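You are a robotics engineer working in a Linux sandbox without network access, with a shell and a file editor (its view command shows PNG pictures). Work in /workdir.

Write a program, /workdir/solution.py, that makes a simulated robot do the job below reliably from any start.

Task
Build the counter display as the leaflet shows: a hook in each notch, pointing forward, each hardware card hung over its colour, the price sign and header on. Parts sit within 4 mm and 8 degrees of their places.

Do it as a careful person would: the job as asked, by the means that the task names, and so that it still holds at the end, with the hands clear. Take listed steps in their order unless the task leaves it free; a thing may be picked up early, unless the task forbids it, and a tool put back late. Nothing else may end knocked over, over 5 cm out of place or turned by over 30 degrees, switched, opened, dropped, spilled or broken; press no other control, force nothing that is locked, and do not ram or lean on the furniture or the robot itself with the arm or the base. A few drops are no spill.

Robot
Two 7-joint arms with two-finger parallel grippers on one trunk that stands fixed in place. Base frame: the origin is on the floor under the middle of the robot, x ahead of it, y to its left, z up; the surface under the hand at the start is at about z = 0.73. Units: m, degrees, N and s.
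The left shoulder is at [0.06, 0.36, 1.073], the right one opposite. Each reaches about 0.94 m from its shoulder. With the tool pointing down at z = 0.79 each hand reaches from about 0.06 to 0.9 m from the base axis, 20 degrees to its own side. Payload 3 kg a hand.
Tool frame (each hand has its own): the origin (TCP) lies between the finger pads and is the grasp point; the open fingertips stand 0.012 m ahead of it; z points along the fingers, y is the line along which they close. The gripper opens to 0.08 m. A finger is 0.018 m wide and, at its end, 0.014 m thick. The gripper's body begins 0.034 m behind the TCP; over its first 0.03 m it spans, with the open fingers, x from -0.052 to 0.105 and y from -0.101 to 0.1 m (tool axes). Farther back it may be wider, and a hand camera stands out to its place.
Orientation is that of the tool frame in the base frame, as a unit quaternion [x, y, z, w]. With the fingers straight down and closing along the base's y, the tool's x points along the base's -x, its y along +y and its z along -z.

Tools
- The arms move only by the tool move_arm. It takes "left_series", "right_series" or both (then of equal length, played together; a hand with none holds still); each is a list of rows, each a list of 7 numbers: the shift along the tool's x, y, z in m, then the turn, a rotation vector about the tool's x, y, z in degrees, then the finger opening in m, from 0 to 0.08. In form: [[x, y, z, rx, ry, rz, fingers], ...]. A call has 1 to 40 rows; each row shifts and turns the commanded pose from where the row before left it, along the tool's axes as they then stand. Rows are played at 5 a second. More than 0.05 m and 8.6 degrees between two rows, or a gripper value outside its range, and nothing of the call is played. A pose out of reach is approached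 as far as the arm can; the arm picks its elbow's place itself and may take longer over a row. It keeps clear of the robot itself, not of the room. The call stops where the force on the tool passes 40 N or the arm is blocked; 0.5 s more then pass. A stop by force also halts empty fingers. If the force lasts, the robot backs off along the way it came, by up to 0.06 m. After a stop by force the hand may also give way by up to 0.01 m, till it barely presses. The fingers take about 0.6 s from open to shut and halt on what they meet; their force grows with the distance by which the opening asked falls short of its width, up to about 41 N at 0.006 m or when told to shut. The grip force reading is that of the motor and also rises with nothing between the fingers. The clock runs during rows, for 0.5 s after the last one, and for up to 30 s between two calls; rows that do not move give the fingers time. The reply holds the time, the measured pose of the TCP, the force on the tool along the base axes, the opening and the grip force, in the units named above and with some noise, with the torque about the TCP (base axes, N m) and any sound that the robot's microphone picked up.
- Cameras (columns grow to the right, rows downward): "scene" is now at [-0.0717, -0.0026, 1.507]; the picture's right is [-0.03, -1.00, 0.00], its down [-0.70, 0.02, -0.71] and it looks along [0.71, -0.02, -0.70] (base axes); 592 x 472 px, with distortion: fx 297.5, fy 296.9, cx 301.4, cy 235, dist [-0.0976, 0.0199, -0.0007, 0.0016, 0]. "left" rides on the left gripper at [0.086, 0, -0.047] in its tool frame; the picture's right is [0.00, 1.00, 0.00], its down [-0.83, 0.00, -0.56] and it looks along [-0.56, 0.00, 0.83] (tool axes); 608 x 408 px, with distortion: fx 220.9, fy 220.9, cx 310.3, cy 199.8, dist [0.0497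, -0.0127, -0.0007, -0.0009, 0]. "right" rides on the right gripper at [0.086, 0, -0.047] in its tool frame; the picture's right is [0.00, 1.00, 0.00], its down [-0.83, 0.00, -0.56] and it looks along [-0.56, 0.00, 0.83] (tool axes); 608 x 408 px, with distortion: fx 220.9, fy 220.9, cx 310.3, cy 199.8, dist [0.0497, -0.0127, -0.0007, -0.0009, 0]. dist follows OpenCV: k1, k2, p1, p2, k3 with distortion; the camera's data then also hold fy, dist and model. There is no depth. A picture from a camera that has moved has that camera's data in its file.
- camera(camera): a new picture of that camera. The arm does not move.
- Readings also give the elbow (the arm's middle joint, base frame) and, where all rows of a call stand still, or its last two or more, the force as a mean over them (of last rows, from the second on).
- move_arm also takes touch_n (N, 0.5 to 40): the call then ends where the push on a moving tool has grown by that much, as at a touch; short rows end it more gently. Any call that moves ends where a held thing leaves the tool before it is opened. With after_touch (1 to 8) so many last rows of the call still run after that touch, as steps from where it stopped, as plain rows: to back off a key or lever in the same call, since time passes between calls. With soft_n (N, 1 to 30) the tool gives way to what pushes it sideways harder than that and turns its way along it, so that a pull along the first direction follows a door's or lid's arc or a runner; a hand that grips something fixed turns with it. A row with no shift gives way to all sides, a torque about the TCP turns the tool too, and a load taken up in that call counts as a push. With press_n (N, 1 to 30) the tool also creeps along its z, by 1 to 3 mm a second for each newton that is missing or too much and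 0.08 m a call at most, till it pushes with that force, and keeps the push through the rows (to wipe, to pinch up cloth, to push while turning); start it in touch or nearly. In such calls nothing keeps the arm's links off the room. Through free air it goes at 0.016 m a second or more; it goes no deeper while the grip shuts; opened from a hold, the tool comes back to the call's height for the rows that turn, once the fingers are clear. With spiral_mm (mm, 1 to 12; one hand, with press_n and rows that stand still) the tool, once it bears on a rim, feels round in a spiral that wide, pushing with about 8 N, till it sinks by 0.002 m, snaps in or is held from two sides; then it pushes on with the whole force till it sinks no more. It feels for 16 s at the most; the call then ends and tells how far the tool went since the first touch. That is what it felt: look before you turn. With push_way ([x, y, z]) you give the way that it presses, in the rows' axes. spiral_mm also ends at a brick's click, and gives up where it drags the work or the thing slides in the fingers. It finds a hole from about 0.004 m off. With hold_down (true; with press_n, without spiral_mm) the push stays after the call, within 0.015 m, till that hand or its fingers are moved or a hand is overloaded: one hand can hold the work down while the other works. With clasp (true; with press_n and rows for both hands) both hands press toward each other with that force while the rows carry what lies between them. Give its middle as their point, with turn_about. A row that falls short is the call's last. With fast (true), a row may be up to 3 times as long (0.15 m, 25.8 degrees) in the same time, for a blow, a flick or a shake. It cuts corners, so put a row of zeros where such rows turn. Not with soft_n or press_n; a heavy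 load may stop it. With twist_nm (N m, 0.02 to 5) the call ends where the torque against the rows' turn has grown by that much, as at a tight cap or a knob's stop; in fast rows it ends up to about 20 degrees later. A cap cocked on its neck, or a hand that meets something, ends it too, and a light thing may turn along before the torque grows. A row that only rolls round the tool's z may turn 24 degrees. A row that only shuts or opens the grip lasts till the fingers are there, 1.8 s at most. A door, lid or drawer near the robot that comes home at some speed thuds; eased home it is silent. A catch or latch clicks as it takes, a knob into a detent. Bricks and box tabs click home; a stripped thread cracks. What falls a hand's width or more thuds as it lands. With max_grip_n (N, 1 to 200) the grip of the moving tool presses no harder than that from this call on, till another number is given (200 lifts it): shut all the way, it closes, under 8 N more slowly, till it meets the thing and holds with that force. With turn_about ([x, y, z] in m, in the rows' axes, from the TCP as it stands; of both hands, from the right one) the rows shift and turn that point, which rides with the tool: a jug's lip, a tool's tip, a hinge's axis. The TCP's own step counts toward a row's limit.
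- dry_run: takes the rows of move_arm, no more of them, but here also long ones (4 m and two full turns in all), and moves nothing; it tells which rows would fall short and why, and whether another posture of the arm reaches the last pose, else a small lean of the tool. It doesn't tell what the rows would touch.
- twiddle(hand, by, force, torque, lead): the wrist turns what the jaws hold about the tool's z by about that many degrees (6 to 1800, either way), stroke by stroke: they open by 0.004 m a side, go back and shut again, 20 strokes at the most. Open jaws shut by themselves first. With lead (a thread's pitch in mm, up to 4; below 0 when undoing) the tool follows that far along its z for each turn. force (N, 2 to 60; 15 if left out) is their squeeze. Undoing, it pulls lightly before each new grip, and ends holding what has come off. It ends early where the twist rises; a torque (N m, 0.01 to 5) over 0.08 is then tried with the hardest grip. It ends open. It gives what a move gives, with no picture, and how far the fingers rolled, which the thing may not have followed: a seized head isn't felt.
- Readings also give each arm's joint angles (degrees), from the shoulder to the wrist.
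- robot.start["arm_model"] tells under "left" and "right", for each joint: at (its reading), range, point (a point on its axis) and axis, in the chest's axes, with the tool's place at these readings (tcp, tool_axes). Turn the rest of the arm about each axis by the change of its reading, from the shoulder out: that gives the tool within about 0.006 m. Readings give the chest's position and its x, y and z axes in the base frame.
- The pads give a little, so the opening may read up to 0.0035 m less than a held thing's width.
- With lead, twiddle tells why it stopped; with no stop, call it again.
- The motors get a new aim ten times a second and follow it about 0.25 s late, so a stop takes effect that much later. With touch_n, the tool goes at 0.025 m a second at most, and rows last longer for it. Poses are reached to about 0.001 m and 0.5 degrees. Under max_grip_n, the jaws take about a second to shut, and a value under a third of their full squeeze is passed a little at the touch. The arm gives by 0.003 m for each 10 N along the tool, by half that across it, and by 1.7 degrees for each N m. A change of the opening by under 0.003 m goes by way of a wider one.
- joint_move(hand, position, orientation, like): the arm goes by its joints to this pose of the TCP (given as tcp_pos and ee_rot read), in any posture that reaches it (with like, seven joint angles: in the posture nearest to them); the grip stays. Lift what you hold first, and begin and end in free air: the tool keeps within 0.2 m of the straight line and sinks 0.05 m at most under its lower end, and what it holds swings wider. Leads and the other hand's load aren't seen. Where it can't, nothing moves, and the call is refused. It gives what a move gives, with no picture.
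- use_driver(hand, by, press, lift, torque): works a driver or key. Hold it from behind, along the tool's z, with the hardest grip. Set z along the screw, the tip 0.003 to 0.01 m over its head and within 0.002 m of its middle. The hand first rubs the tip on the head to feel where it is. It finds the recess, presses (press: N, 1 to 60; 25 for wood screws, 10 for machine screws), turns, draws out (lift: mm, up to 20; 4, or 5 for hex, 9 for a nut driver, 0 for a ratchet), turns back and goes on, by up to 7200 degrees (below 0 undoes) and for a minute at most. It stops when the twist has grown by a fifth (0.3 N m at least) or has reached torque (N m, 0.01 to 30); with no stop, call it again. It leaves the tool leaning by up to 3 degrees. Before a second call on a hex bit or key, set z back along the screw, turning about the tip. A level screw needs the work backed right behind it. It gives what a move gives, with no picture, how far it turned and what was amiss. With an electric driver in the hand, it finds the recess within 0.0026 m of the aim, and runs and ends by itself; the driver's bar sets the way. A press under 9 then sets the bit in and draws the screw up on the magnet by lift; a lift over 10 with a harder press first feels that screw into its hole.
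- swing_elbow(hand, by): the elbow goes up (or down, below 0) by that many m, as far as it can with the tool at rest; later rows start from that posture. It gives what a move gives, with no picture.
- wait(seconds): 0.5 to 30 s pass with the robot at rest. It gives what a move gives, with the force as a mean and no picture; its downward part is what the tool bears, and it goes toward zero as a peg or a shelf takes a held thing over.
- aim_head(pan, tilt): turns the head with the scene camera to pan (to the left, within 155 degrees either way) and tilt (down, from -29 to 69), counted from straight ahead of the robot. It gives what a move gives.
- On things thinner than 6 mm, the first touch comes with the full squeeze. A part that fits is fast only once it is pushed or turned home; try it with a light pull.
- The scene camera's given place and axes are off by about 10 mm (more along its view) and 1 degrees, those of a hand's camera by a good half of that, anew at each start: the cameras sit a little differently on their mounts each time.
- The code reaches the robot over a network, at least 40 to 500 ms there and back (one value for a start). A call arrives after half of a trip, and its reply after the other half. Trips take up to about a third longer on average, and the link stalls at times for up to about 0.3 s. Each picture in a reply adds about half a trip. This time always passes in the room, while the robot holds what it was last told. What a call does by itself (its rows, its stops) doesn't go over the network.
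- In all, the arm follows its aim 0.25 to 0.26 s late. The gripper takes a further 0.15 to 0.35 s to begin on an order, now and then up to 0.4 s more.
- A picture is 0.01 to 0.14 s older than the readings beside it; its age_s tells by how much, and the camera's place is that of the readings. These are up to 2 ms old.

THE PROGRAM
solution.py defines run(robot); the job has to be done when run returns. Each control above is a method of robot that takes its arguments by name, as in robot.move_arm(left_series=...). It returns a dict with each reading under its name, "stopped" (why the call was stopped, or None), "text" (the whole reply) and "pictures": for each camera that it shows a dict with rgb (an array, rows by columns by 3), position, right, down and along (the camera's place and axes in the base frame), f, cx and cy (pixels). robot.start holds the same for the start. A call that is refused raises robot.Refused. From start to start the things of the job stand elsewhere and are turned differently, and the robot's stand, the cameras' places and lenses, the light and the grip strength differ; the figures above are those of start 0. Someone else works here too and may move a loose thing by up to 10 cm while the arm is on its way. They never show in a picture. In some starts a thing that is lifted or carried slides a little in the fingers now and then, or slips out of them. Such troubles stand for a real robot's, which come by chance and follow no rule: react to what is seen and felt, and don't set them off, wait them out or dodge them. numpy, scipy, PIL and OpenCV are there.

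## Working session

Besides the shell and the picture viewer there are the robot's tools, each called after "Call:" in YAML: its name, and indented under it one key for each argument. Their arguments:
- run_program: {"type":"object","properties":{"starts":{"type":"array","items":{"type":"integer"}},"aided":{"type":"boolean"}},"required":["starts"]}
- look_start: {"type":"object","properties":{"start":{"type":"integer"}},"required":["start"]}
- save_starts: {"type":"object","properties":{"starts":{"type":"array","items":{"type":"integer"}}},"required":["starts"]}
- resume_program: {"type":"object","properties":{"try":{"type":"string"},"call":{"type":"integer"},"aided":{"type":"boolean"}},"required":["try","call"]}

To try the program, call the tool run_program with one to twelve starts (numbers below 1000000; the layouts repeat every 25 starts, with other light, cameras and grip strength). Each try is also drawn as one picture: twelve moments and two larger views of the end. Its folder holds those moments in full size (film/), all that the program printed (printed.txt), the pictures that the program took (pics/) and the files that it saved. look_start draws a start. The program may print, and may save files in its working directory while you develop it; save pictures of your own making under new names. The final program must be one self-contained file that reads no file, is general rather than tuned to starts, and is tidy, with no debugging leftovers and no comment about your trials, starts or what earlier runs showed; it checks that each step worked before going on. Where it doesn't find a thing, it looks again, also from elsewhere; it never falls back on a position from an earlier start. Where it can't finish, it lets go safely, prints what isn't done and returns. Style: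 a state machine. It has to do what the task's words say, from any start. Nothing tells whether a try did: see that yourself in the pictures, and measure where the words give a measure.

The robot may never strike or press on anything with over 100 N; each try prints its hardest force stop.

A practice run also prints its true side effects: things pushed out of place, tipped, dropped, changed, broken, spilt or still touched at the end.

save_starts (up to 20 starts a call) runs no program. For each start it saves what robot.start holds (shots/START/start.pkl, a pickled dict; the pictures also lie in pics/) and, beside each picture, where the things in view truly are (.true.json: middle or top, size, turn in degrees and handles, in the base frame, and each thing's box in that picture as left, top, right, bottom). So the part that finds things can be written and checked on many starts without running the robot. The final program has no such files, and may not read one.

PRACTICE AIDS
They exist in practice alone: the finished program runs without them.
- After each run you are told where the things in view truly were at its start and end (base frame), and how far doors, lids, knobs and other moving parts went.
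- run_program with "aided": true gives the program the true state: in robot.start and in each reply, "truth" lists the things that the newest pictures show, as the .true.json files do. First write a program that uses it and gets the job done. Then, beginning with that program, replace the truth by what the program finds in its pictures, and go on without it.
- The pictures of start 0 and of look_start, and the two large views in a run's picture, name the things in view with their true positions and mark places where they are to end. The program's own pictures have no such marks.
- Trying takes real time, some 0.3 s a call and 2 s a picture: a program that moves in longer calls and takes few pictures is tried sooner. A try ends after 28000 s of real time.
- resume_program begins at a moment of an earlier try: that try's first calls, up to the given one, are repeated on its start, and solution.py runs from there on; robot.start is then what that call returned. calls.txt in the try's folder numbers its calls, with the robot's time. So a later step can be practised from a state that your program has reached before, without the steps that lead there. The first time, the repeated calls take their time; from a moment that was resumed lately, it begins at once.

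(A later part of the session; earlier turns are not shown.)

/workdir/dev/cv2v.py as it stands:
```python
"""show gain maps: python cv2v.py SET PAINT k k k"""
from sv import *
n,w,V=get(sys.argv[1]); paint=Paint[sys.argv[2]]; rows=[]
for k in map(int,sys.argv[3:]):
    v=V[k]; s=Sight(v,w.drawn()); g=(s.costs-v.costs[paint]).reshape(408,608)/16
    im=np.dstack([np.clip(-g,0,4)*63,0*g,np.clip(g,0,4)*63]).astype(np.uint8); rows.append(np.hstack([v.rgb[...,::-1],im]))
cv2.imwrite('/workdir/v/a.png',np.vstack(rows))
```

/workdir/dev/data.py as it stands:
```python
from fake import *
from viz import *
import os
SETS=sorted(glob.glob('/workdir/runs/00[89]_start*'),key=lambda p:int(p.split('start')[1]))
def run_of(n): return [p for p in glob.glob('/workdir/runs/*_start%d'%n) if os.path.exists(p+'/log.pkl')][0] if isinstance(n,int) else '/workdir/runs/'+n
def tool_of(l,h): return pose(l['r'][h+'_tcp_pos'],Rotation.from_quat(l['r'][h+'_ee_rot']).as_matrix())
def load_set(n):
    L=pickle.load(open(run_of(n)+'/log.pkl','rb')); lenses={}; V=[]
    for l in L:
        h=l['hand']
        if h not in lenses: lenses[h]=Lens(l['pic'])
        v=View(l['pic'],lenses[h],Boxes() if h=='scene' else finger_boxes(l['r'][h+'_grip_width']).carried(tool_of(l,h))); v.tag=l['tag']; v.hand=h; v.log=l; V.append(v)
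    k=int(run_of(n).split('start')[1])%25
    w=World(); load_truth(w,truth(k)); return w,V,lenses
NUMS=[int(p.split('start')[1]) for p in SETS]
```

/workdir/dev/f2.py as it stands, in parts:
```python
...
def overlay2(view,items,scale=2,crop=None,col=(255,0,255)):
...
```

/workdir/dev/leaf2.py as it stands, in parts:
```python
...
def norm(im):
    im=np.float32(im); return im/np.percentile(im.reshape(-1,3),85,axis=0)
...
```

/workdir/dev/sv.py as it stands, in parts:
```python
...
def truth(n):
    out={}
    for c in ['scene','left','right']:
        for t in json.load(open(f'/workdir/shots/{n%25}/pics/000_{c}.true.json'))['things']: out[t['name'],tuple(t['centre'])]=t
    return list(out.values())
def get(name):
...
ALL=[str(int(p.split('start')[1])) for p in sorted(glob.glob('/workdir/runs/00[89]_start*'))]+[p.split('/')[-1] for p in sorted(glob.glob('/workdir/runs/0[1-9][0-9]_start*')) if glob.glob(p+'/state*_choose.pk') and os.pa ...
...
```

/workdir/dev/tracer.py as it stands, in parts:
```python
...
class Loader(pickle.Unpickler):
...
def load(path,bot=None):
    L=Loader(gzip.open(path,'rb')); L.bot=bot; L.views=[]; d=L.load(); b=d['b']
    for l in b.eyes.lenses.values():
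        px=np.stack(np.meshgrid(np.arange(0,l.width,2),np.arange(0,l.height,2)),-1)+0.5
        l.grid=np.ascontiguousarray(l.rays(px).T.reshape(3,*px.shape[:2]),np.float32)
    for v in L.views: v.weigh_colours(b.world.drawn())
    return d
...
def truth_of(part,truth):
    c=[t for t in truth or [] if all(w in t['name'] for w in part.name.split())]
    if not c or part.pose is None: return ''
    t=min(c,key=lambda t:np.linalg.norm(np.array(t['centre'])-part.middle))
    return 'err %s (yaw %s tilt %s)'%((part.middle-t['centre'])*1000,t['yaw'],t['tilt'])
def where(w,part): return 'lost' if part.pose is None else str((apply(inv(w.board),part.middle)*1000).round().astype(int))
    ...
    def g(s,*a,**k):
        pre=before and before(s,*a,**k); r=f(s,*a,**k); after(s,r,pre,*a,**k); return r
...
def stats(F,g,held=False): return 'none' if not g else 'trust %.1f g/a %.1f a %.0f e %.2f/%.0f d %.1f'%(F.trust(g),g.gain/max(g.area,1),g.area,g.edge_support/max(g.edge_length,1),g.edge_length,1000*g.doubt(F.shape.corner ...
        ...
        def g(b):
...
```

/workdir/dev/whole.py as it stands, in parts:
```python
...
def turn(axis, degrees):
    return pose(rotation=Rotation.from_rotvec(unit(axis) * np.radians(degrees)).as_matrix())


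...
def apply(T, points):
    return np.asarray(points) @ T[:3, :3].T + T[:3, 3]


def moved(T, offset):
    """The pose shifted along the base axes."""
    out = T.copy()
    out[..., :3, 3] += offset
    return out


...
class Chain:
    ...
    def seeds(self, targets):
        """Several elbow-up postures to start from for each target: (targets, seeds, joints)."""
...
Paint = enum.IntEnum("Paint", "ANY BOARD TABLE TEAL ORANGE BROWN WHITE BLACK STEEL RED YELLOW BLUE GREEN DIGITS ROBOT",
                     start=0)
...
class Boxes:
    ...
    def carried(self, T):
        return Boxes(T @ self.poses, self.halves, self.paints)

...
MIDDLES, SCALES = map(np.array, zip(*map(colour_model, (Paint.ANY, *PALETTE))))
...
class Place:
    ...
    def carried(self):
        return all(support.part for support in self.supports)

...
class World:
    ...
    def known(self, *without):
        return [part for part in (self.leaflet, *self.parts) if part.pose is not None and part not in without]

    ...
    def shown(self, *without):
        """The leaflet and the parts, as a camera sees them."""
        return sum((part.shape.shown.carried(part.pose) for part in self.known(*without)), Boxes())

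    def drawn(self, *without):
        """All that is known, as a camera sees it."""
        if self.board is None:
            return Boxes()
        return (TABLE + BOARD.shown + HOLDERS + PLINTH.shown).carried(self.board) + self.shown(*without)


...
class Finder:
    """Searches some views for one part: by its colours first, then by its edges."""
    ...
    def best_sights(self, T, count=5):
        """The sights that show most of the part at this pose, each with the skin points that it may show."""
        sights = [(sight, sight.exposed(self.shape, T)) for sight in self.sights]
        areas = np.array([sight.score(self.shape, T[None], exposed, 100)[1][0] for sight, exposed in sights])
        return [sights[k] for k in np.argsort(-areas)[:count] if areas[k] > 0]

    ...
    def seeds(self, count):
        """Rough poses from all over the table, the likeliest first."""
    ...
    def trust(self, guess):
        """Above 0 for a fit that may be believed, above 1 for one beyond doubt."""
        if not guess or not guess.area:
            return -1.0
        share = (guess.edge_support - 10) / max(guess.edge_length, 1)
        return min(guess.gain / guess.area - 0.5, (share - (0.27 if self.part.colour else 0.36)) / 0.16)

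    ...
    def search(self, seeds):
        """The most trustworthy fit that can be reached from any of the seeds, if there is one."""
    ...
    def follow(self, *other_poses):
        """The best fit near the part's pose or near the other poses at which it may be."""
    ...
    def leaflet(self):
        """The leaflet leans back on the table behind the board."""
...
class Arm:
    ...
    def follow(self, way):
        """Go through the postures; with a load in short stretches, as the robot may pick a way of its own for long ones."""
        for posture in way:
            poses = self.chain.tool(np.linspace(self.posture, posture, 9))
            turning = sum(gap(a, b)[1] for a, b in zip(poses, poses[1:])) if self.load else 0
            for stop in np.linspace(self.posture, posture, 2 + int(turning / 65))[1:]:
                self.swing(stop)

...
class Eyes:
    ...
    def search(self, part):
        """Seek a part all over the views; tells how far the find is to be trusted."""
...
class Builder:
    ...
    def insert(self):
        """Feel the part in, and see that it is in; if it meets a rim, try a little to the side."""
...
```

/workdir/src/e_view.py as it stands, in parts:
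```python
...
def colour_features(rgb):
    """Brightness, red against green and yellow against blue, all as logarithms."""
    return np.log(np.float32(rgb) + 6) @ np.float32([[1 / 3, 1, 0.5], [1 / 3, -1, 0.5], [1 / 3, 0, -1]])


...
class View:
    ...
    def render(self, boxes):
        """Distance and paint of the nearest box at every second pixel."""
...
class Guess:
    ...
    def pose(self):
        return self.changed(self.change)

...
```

View /workdir/v/a.png

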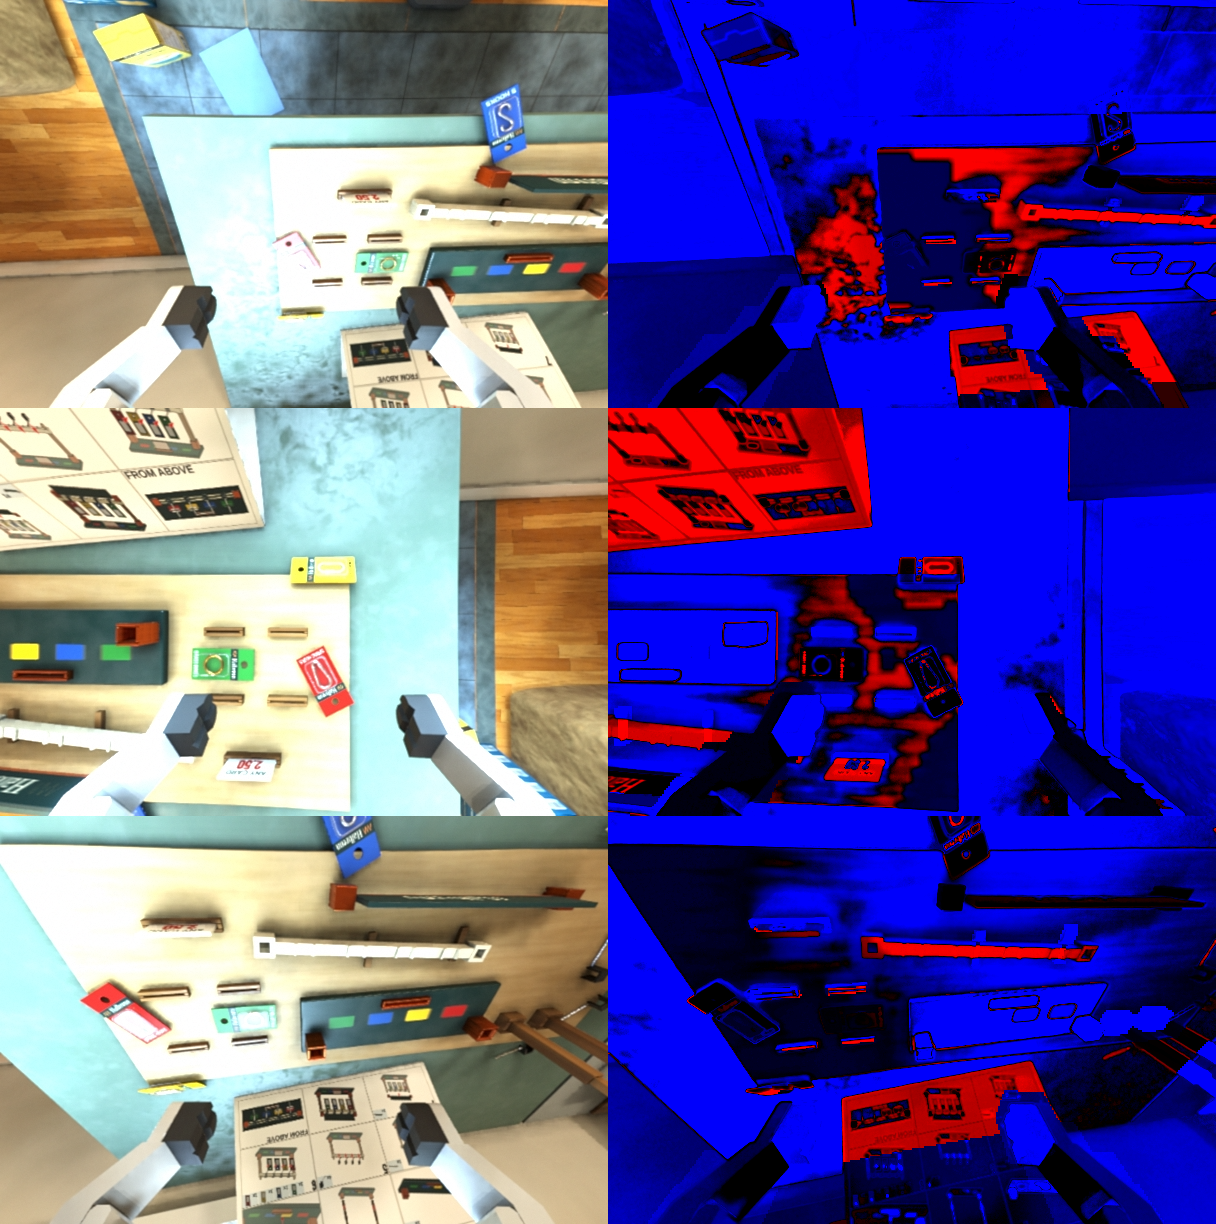

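```bash
cd /workdir/dev; cat > sv2.py <<'E'
"""python sv2.py SET PARTNAME : overlay of the find in its best views"""
from sv import *
from f2 import overlay2
rows=[]
for name,pn in zip(sys.argv[1::2],sys.argv[2::2]):
    n,w,V=get(name); w.leaflet.pose=Finder(w,w.leaflet,V).leaflet().pose
    for p in w.parts:
        F=Finder(w,p,V); seeds=F.seeds(10); g=F.search(seeds); p.pose=g and g.pose
        if p.name==pn: break
    print(name,where(w,p),stats(F,g),[(apply(inv(w.board)@T,p.shape.middle)*1000).round().tolist() for T in seeds])
    rows.append(np.hstack([overlay2(s.view,[(p.shape,p.pose)],2,(400,400)) for s,_ in (F.best_sights(p.pose,3)*3)[:3]]))
cv2.imwrite('/workdir/v/a.png',np.vstack(rows))
E
python sv2.py 015_start51 "price sign" 44 crossbar 015_start50 post
```

```text
015_start51 [279 249   4] trust 1.3 g/a 1.8 a 267 e 0.84/158 d 4.0 [[170.0, -238.0, 2.0], [260.0, 246.0, 11.0], [257.0, 275.0, 25.0]]
44 [-15 -30  19] trust 0.3 g/a 2.0 a 15463 e 0.41/5821 d 0.5 [[-14.0, -34.0, 14.0], [-19.0, -6.0, 19.0], [-18.0, -37.0, 35.0], [-10.0, -84.0, 24.0], [-23.0, -63.0, 12.0], [-24.0, -97.0, 33.0], [-9.0, -126.0, 12.0]]
015_start50 [100 240  95] trust 0.5 g/a 3.0 a 9171 e 0.45/2159 d 0.5 [[100.0, 320.0, 95.0], [101.0, 241.0, 95.0], [100.0, 240.0, 122.0], [101.0, 320.0, 124.0], [114.0, 267.0, 66.0], [122.0, 321.0, 83.0], [93.0, 221.0, 84.0], [96.0, 275.0, 82.0], [98.0, 328.0, 46.0], [91.0, 339.0, 82.0]]
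```

View /workdir/v/a.png

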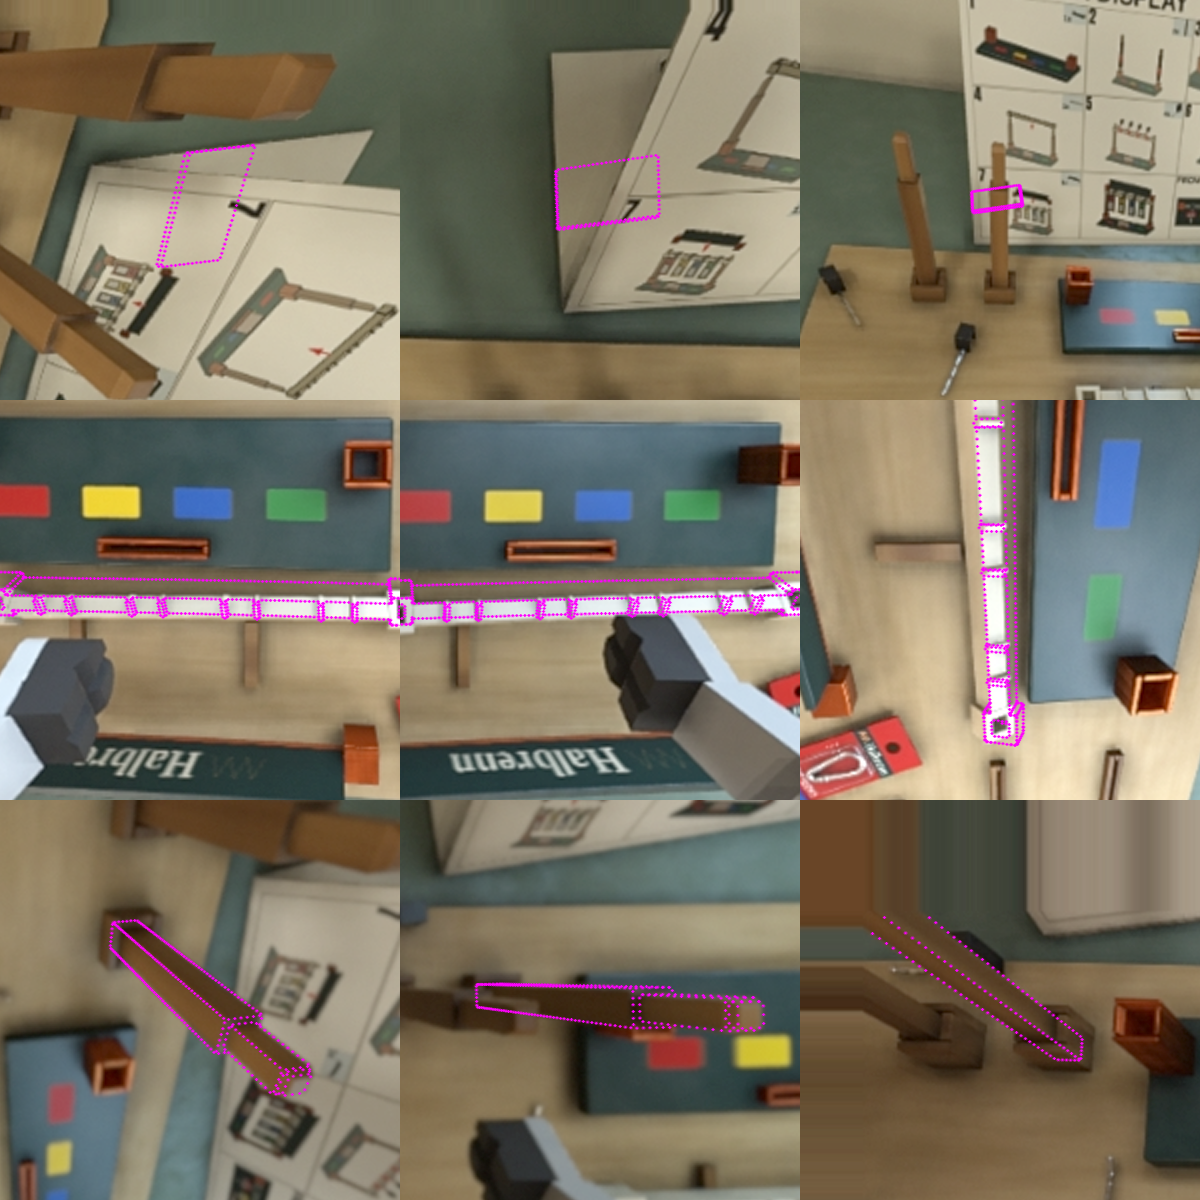

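```bash
cd /workdir/dev; python cv2v.py 015_start51 WHITE 7 9 12; grep -n "price sign" ../runs/015_start51/printed.txt | head -8 | cut -c1-170
```

```text
3:    search price sign 14 views trust 0.0 g/a 1.8 a 3774 e 0.37/1021 d 0.7 [-59  78  27] err [ 42.2 377.3   7.2] (yaw -90.0 tilt 0)
6:    follow #67 price sign 20v trust 0.2 g/a 1.4 a 15231 e 0.41/1418 d 0.7 moved 1.2 1.4 err [ 42.7 377.6   6.1] (yaw -90.0 tilt 0)
9:    search price sign 20 views trust 0.1 g/a 1.5 a 18251 e 0.38/1660 d 0.5 [-54  56  30] err [ 46.4 355.8   9.1] (yaw -90.0 tilt 0)
10:  board [ 725.7 -130.3  740.3] crossbar[ -61 -137   23]; header[-151 -121   33]; post[100 321  96]; post[100 241  96]; price sign[-54  56  30]; red card[ -60 -222    7
61:LEG price sign: price sign[-54  56  30] w4 right (tilt 14 az 110 cam -0.2) -> price sign (tilt 15 az 90 cam -0.3) real 576 cpu 78
63:    follow #188 price sign 1v trust 0.2 g/a 2.6 a 1925 e 0.42/280 d 2.8 moved 10.1 21.5 err [ 39.7 354.   16.4] (yaw -90.0 tilt 0)
64:    follow #190 price sign 2v trust -1.0 g/a 1.9 a 2961 e 0.22/513 d 1.1 moved 8.1 7.7 err [ 39.5 356.1   4.9] (yaw -90.0 tilt 0)
65:    follow #192 price sign 3v trust -1.1 g/a 0.5 a 4377 e 0.19/849 d 0.9 moved 1.8 2.8 err [ 47.3 355.3  10.5] (yaw -90.0 tilt 0)
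```

View /workdir/v/a.png

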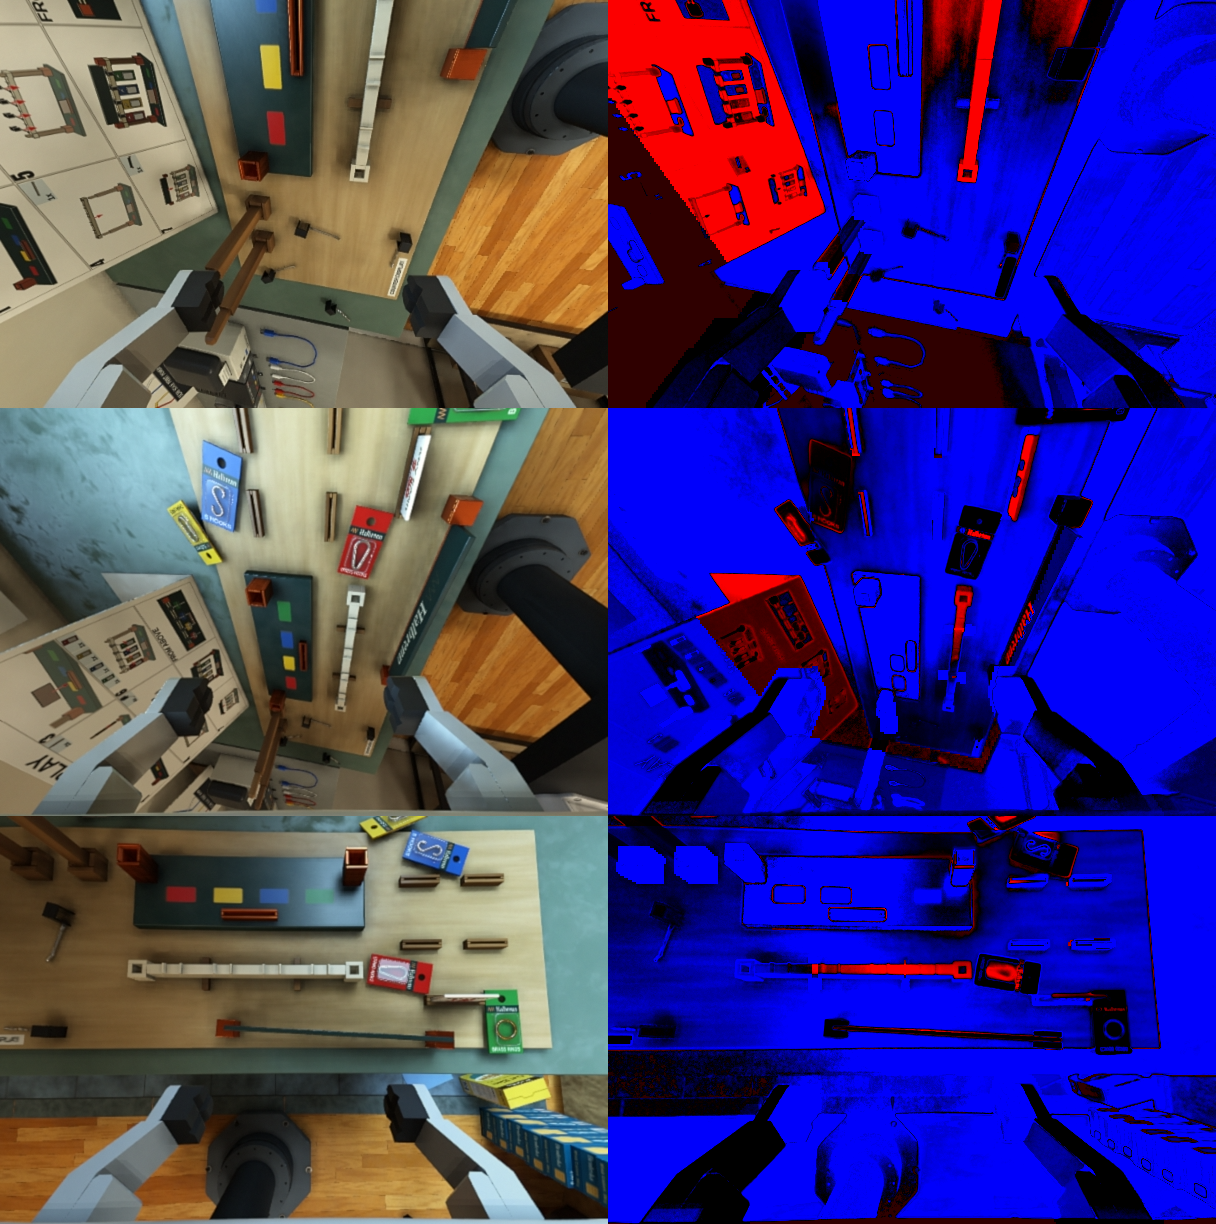

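```bash
cd /workdir/dev; cat > sv3.py <<'E'
"""cache true-ish poses for all survey sets"""
from sv import *
a=sys.argv[1:]
for name in ALL[int(a[0])::int(a[1])]:
    out='/tmp/svp_%s.pkl'%name
    if os.path.exists(out): continue
    n,w,V=get(name); T=truth(n); w.leaflet.pose=Finder(w,w.leaflet,V).leaflet().pose
    for p in w.parts:
        F=Finder(w,p,V); c=[t for t in T if all(x in t['name'] for x in p.name.split())]
        seeds=[pose(t['centre'])@turn(Z,t['yaw']+90)@pose(-p.shape.middle) for t in c] if p.kind in(PRICE,CROSSBAR,HEADER,POST) else []
        seeds=[S for S in seeds if all(np.linalg.norm(apply(S,p.shape.middle)-q.middle)>0.005 for q in w.known() if q.kind is p.kind)]
        g=None
        if seeds: p.pose=moved(seeds[0],0.0012*Z); g=F.follow()
        if not g or F.trust(g)<0: g=F.search(F.seeds(10))
        p.pose=g and g.pose
    pickle.dump([p.pose for p in w.known()]if len(w.known())==14 else None,open(out,'wb')); print(name,len(w.known()),flush=True)
E
(python sv3.py 0 2 > /tmp/sv0.txt 2>&1 &  python sv3.py 1 2 > /tmp/sv1.txt 2>&1; wait); cat /tmp/sv0.txt /tmp/sv1.txt | tr '\n' ';'
```

```text
25 14;27 14;29 14;31 14;35 14;38 14;44 14;48 14;011_start19 14;012_start43 14;012_start54 14;012_start66 14;015_start50 14;015_start53 14;015_start68 14;26 14;28 14;30 13;33 14;36 14;41 14;46 14;011_start10 14;012_start32 14;012_start52 14;012_start55 13;012_start73 14;015_start51 14;015_start56 14;015_start80 14;
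```

```bash
cd /workdir/dev; cat > sv4.py <<'E'
"""dump small labelled samples: per view rgb (half res), paints with parts, paints without, depth, part kinds"""
from sv import *
rng=np.random.default_rng(0); D=[]
KN=['','post','price sign','crossbar','header','hook','card']
def entry(name,w,v,tag,parts):
    d0,p0=v.render(w.drawn(*parts)+v.blockers); d1,p1=v.render(w.drawn()+v.blockers); kind=np.zeros_like(p1)
    for p in parts:
        dk,_=v.render(p.shape.shown.carried(p.pose)); kind[(dk<=d1+1e-5)&np.isfinite(dk)]=KN.index(p.kind.name)
    D.append(dict(set=name,tag=tag,rgb=v.rgb[::2,::2].copy(),p0=p0,p1=p1,kind=kind,d=np.float16(np.minimum(d0,9)),lens=id(v.lens)%100000))
for name in ALL:
    P=pickle.load(open('/tmp/svp_%s.pkl'%name,'rb'))
    if not P: continue
    n,w,V=get(name)
    for p,T in zip([w.leaflet,*w.parts],P): p.pose=T
    for v in V[:14]: entry(name,w,v,'high',w.parts)
    if not name.isdigit():
        fs=sorted(glob.glob('/workdir/runs/%s/case*.pk'%name))
        for f in fs[::max(1,len(fs)//30)]:
            try: d=load(f)
            except Exception as e: print(f,e); continue
            p=d['part']; m=re.search(r'\[(.*)\]',truth_of(p,d['truth']))
            if not m or len(d['views'])>3 or np.linalg.norm(np.array(m[1].split(),float)-(0,0,1.3))>2.2: continue
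            for v in d['views'][:2]: entry(name,d['b'].world,v,'hand' if '_hand_' in f else 'near',[p])
    print(name,len(D),end='; ',flush=True)
pickle.dump(D,open('/tmp/colset.pkl','wb'))
E
time python sv4.py; ls -la /tmp/colset.pkl
```

```text
25 14; 26 28; 27 42; 28 56; 29 70; 31 84; 33 98; 35 112; 36 126; 38 140; 41 154; 44 168; 46 182; 48 196; 011_start10 242; 011_start19 293; 012_start32 341; 012_start43 392; 012_start52 446; 012_start54 504; 012_start66 558; 012_start73 610; 015_start50 666; 015_start51 723; 015_start53 829; 015_start56 869; 015_start68 929; 015_start80 971; -rw-r--r-- 1 agent agent 481975659 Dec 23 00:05 /tmp/colset.pkl
real	4m2.871s
user	3m56.037s
sys	0m2.554s
```

```bash
cd /workdir/dev; cat > col2.py <<'E'
import sys; sys.path.insert(0,'/workdir/dev')
from tracer import *
D=pickle.load(open('/tmp/colset.pkl','rb')); K=np.ones((3,3),np.uint8)
KN=['','post','price sign','crossbar','header','hook','card']
def core(a): return cv2.erode(a,K)==cv2.dilate(a,K)
for e in D: e['core']=core(e['p1'])&core(e['kind']); e['p']=e['p0'] if e['tag']=='high' else e['p1']
def bal_old(f,p):
    plain=np.isin(p,(Paint.BOARD,Paint.TABLE,Paint.TEAL))
    return np.median(f[plain]-MIDDLES[p[plain]],axis=0) if plain.sum()>1500 else None
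def bal_board(f,p,lo=0.2,hi=0.6):
    plain=p==Paint.BOARD
    if plain.sum()<3000: plain=np.isin(p,(Paint.BOARD,Paint.TABLE,Paint.TEAL))
    if plain.sum()<1500: return None
    r=f[plain]-MIDDLES[p[plain]]; a,b=np.quantile(r[:,0],(lo,hi))
    return np.median(r[(r[:,0]>=a)&(r[:,0]<=b)],axis=0)
def bal_low(f,p,lo=0.2,hi=0.6):
    plain=np.isin(p,(Paint.BOARD,Paint.TABLE,Paint.TEAL))
    if plain.sum()<1500: return None
    r=f[plain]-MIDDLES[p[plain]]; a,b=np.quantile(r[:,0],(lo,hi))
    return np.median(r[(r[:,0]>=a)&(r[:,0]<=b)],axis=0)
def samples(bal):
    out={}; last={}; rng=np.random.default_rng(0)
    for e in D:
        f=colour_features(e['rgb']); b=bal(f,e['p']); b=last.get(e['set'],0) if b is None else b; last[e['set']]=b; f=f-b
        key=e['kind'].astype(int)*32+e['p1']
        for k in np.unique(key[e['core']]):
            x=f[(key==k)&e['core']]
            if len(x)>15: out.setdefault((KN[k//32],Paint(k%32).name),[]).append(x[rng.integers(len(x),size=40)])
    return {k:np.concatenate(v) for k,v in out.items()}
if __name__=='__main__':
    np.set_printoptions(precision=2,suppress=True)
    S=[samples(b) for b in (bal_old,bal_board,bal_low)]
    for k in sorted(S[0]):
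        if k[1] in('ANY','ROBOT') or len(S[0][k])<600: continue
        print(k,len(S[0][k])//40,'model',MIDDLES[Paint[k[1]]],'|',' | '.join('%s %s'%(np.median(s[k],0),np.diff(np.quantile(s[k],(0.1,0.9),axis=0),axis=0)[0]/2.56) for s in S))
E
time python col2.py
```

```text
('', 'BLACK') 286 model [3.4  0.07 0.12] | [3.47 0.05 0.08] [0.53 0.1  0.16] | [3.49 0.04 0.07] [0.53 0.1  0.16] | [3.53 0.04 0.06] [0.52 0.1  0.16]
('', 'BLUE') 674 model [ 4.46 -0.53 -0.88] | [ 4.34 -0.6  -0.97] [0.23 0.15 0.18] | [ 4.43 -0.62 -1.01] [0.23 0.15 0.18] | [ 4.42 -0.62 -1.  ] [0.22 0.15 0.18]
('', 'BOARD') 969 model [4.7  0.18 0.45] | [4.74 0.17 0.44] [0.25 0.04 0.08] | [4.78 0.17 0.43] [0.25 0.04 0.08] | [4.8  0.16 0.42] [0.25 0.04 0.08]
('', 'BROWN') 952 model [3.89 0.37 0.68] | [3.9  0.35 0.66] [0.51 0.09 0.18] | [3.96 0.34 0.64] [0.51 0.09 0.19] | [3.98 0.34 0.64] [0.51 0.09 0.19]
('', 'DIGITS') 90 model [4.44 0.58 0.45] | [4.4  0.48 0.43] [0.58 0.43 0.36] | [4.47 0.47 0.42] [0.58 0.43 0.36] | [4.49 0.47 0.41] [0.59 0.43 0.35]
('', 'GREEN') 589 model [ 4.29 -0.73  0.19] | [ 4.18 -0.8   0.24] [0.23 0.16 0.13] | [ 4.27 -0.82  0.22] [0.23 0.16 0.13] | [ 4.26 -0.82  0.21] [0.23 0.16 0.13]
('', 'ORANGE') 933 model [3.52 0.93 1.19] | [3.24 0.91 1.22] [0.61 0.25 0.35] | [3.3 0.9 1.2] [0.6  0.25 0.35] | [3.31 0.9  1.19] [0.6  0.25 0.35]
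('', 'RED') 645 model [4.14 1.31 0.74] | [4.08 1.42 0.77] [0.32 0.36 0.29] | [4.14 1.41 0.76] [0.29 0.35 0.27] | [4.15 1.4  0.75] [0.31 0.36 0.29]
('', 'STEEL') 122 model [4.64 0.13 0.25] | [4.7  0.08 0.17] [0.47 0.1  0.17] | [4.7  0.07 0.16] [0.47 0.1  0.18] | [4.76 0.07 0.14] [0.47 0.1  0.18]
('', 'TABLE') 969 model [ 4.48 -0.17  0.02] | [ 4.49 -0.17  0.03] [0.24 0.04 0.07] | [ 4.54 -0.18  0.02] [0.27 0.05 0.08] | [ 4.55 -0.18  0.01] [0.25 0.05 0.08]
('', 'TEAL') 953 model [ 3.9  -0.26 -0.1 ] | [ 3.84 -0.25 -0.1 ] [0.48 0.11 0.15] | [ 3.91 -0.26 -0.12] [0.47 0.11 0.15] | [ 3.91 -0.26 -0.12] [0.47 0.11 0.15]
('', 'WHITE') 940 model [5.05 0.04 0.15] | [4.97 0.06 0.17] [0.48 0.07 0.11] | [5.04 0.05 0.15] [0.47 0.06 0.1 ] | [5.05 0.05 0.14] [0.48 0.06 0.1 ]
('', 'YELLOW') 723 model [4.76 0.15 1.4 ] | [4.71 0.15 1.56] [0.23 0.06 0.46] | [4.78 0.13 1.54] [0.21 0.05 0.45] | [4.78 0.14 1.54] [0.22 0.06 0.46]
('card', 'BLUE') 270 model [ 4.46 -0.53 -0.88] | [ 4.45 -0.44 -0.79] [0.32 0.24 0.3 ] | [ 4.58 -0.46 -0.83] [0.33 0.23 0.29] | [ 4.54 -0.45 -0.83] [0.32 0.24 0.3 ]
('card', 'GREEN') 249 model [ 4.29 -0.73  0.19] | [ 4.4  -0.58  0.2 ] [0.33 0.27 0.13] | [ 4.53 -0.61  0.16] [0.33 0.27 0.13] | [ 4.5  -0.6   0.17] [0.34 0.27 0.14]
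('card', 'RED') 256 model [4.14 1.31 0.74] | [4.31 1.02 0.53] [0.39 0.46 0.29] | [4.42 1.   0.49] [0.4  0.46 0.29] | [4.39 1.   0.5 ] [0.4  0.46 0.29]
('card', 'TEAL') 273 model [ 3.9  -0.26 -0.1 ] | [ 4.43 -0.07  0.06] [0.57 0.2  0.18] | [ 4.53 -0.1   0.03] [0.59 0.2  0.19] | [ 4.51 -0.09  0.03] [0.58 0.2  0.19]
('card', 'YELLOW') 263 model [4.76 0.15 1.4 ] | [4.78 0.13 1.23] [0.22 0.05 0.43] | [4.9  0.1  1.19] [0.23 0.05 0.44] | [4.87 0.11 1.19] [0.23 0.06 0.44]
('crossbar', 'WHITE') 434 model [5.05 0.04 0.15] | [5.06 0.05 0.17] [0.33 0.06 0.12] | [5.16 0.03 0.13] [0.32 0.06 0.12] | [5.15 0.04 0.14] [0.32 0.06 0.12]
('header', 'ORANGE') 376 model [3.52 0.93 1.19] | [3.7  0.93 1.35] [0.49 0.14 0.26] | [3.81 0.91 1.32] [0.48 0.14 0.26] | [3.79 0.91 1.32] [0.48 0.14 0.26]
('header', 'TEAL') 416 model [ 3.9  -0.26 -0.1 ] | [ 3.71 -0.23 -0.03] [0.44 0.14 0.14] | [ 3.81 -0.24 -0.05] [0.43 0.15 0.14] | [ 3.8  -0.24 -0.06] [0.43 0.14 0.14]
('hook', 'BLACK') 443 model [3.4  0.07 0.12] | [3.38 0.05 0.09] [0.48 0.09 0.14] | [3.45 0.04 0.07] [0.46 0.08 0.13] | [3.46 0.04 0.06] [0.46 0.08 0.14]
('hook', 'STEEL') 102 model [4.64 0.13 0.25] | [4.63 0.1  0.2 ] [0.31 0.06 0.14] | [4.67 0.09 0.19] [0.31 0.06 0.13] | [4.69 0.09 0.18] [0.31 0.06 0.13]
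('post', 'BROWN') 462 model [3.89 0.37 0.68] | [3.94 0.39 0.74] [0.32 0.08 0.14] | [4.   0.37 0.71] [0.31 0.08 0.14] | [4.02 0.38 0.7 ] [0.32 0.08 0.14]
('price sign', 'DIGITS') 32 model [4.44 0.58 0.45] | [4.28 0.42 0.27] [0.47 0.31 0.2 ] | [4.4  0.39 0.24] [0.48 0.31 0.21] | [4.34 0.4  0.26] [0.47 0.31 0.2 ]
('price sign', 'WHITE') 142 model [5.05 0.04 0.15] | [5.09 0.03 0.08] [0.28 0.06 0.09] | [5.2  0.01 0.05] [0.27 0.05 0.09] | [5.18 0.02 0.06] [0.28 0.05 0.08]
real	0m12.738s
user	0m12.462s
sys	0m0.251s
```

```bash
cd /workdir && wc -l src/*.py && ls runs | tail -30
```

```text
   113 src/a_geom.py
   109 src/b_kin.py
   180 src/c_shape.py
   199 src/d_kit.py
   281 src/e_view.py
   189 src/f_world.py
   349 src/f_z_find.py
   244 src/g_arm.py
   403 src/h_plan.py
   279 src/i_eyes.py
   312 src/j_build.py
  2658 total
009_start36
009_start38
009_start41
009_start44
009_start46
009_start48
010_start10
010_start19
011_start10
011_start19
012_start32
012_start43
012_start52
012_start54
012_start55
012_start66
012_start73
013_start55
014_start55
015_start50
015_start51
015_start53
015_start56
015_start68
015_start80
keep_bar_behind
mock0_0
mock10_4
mock13_3
mock18_0
```

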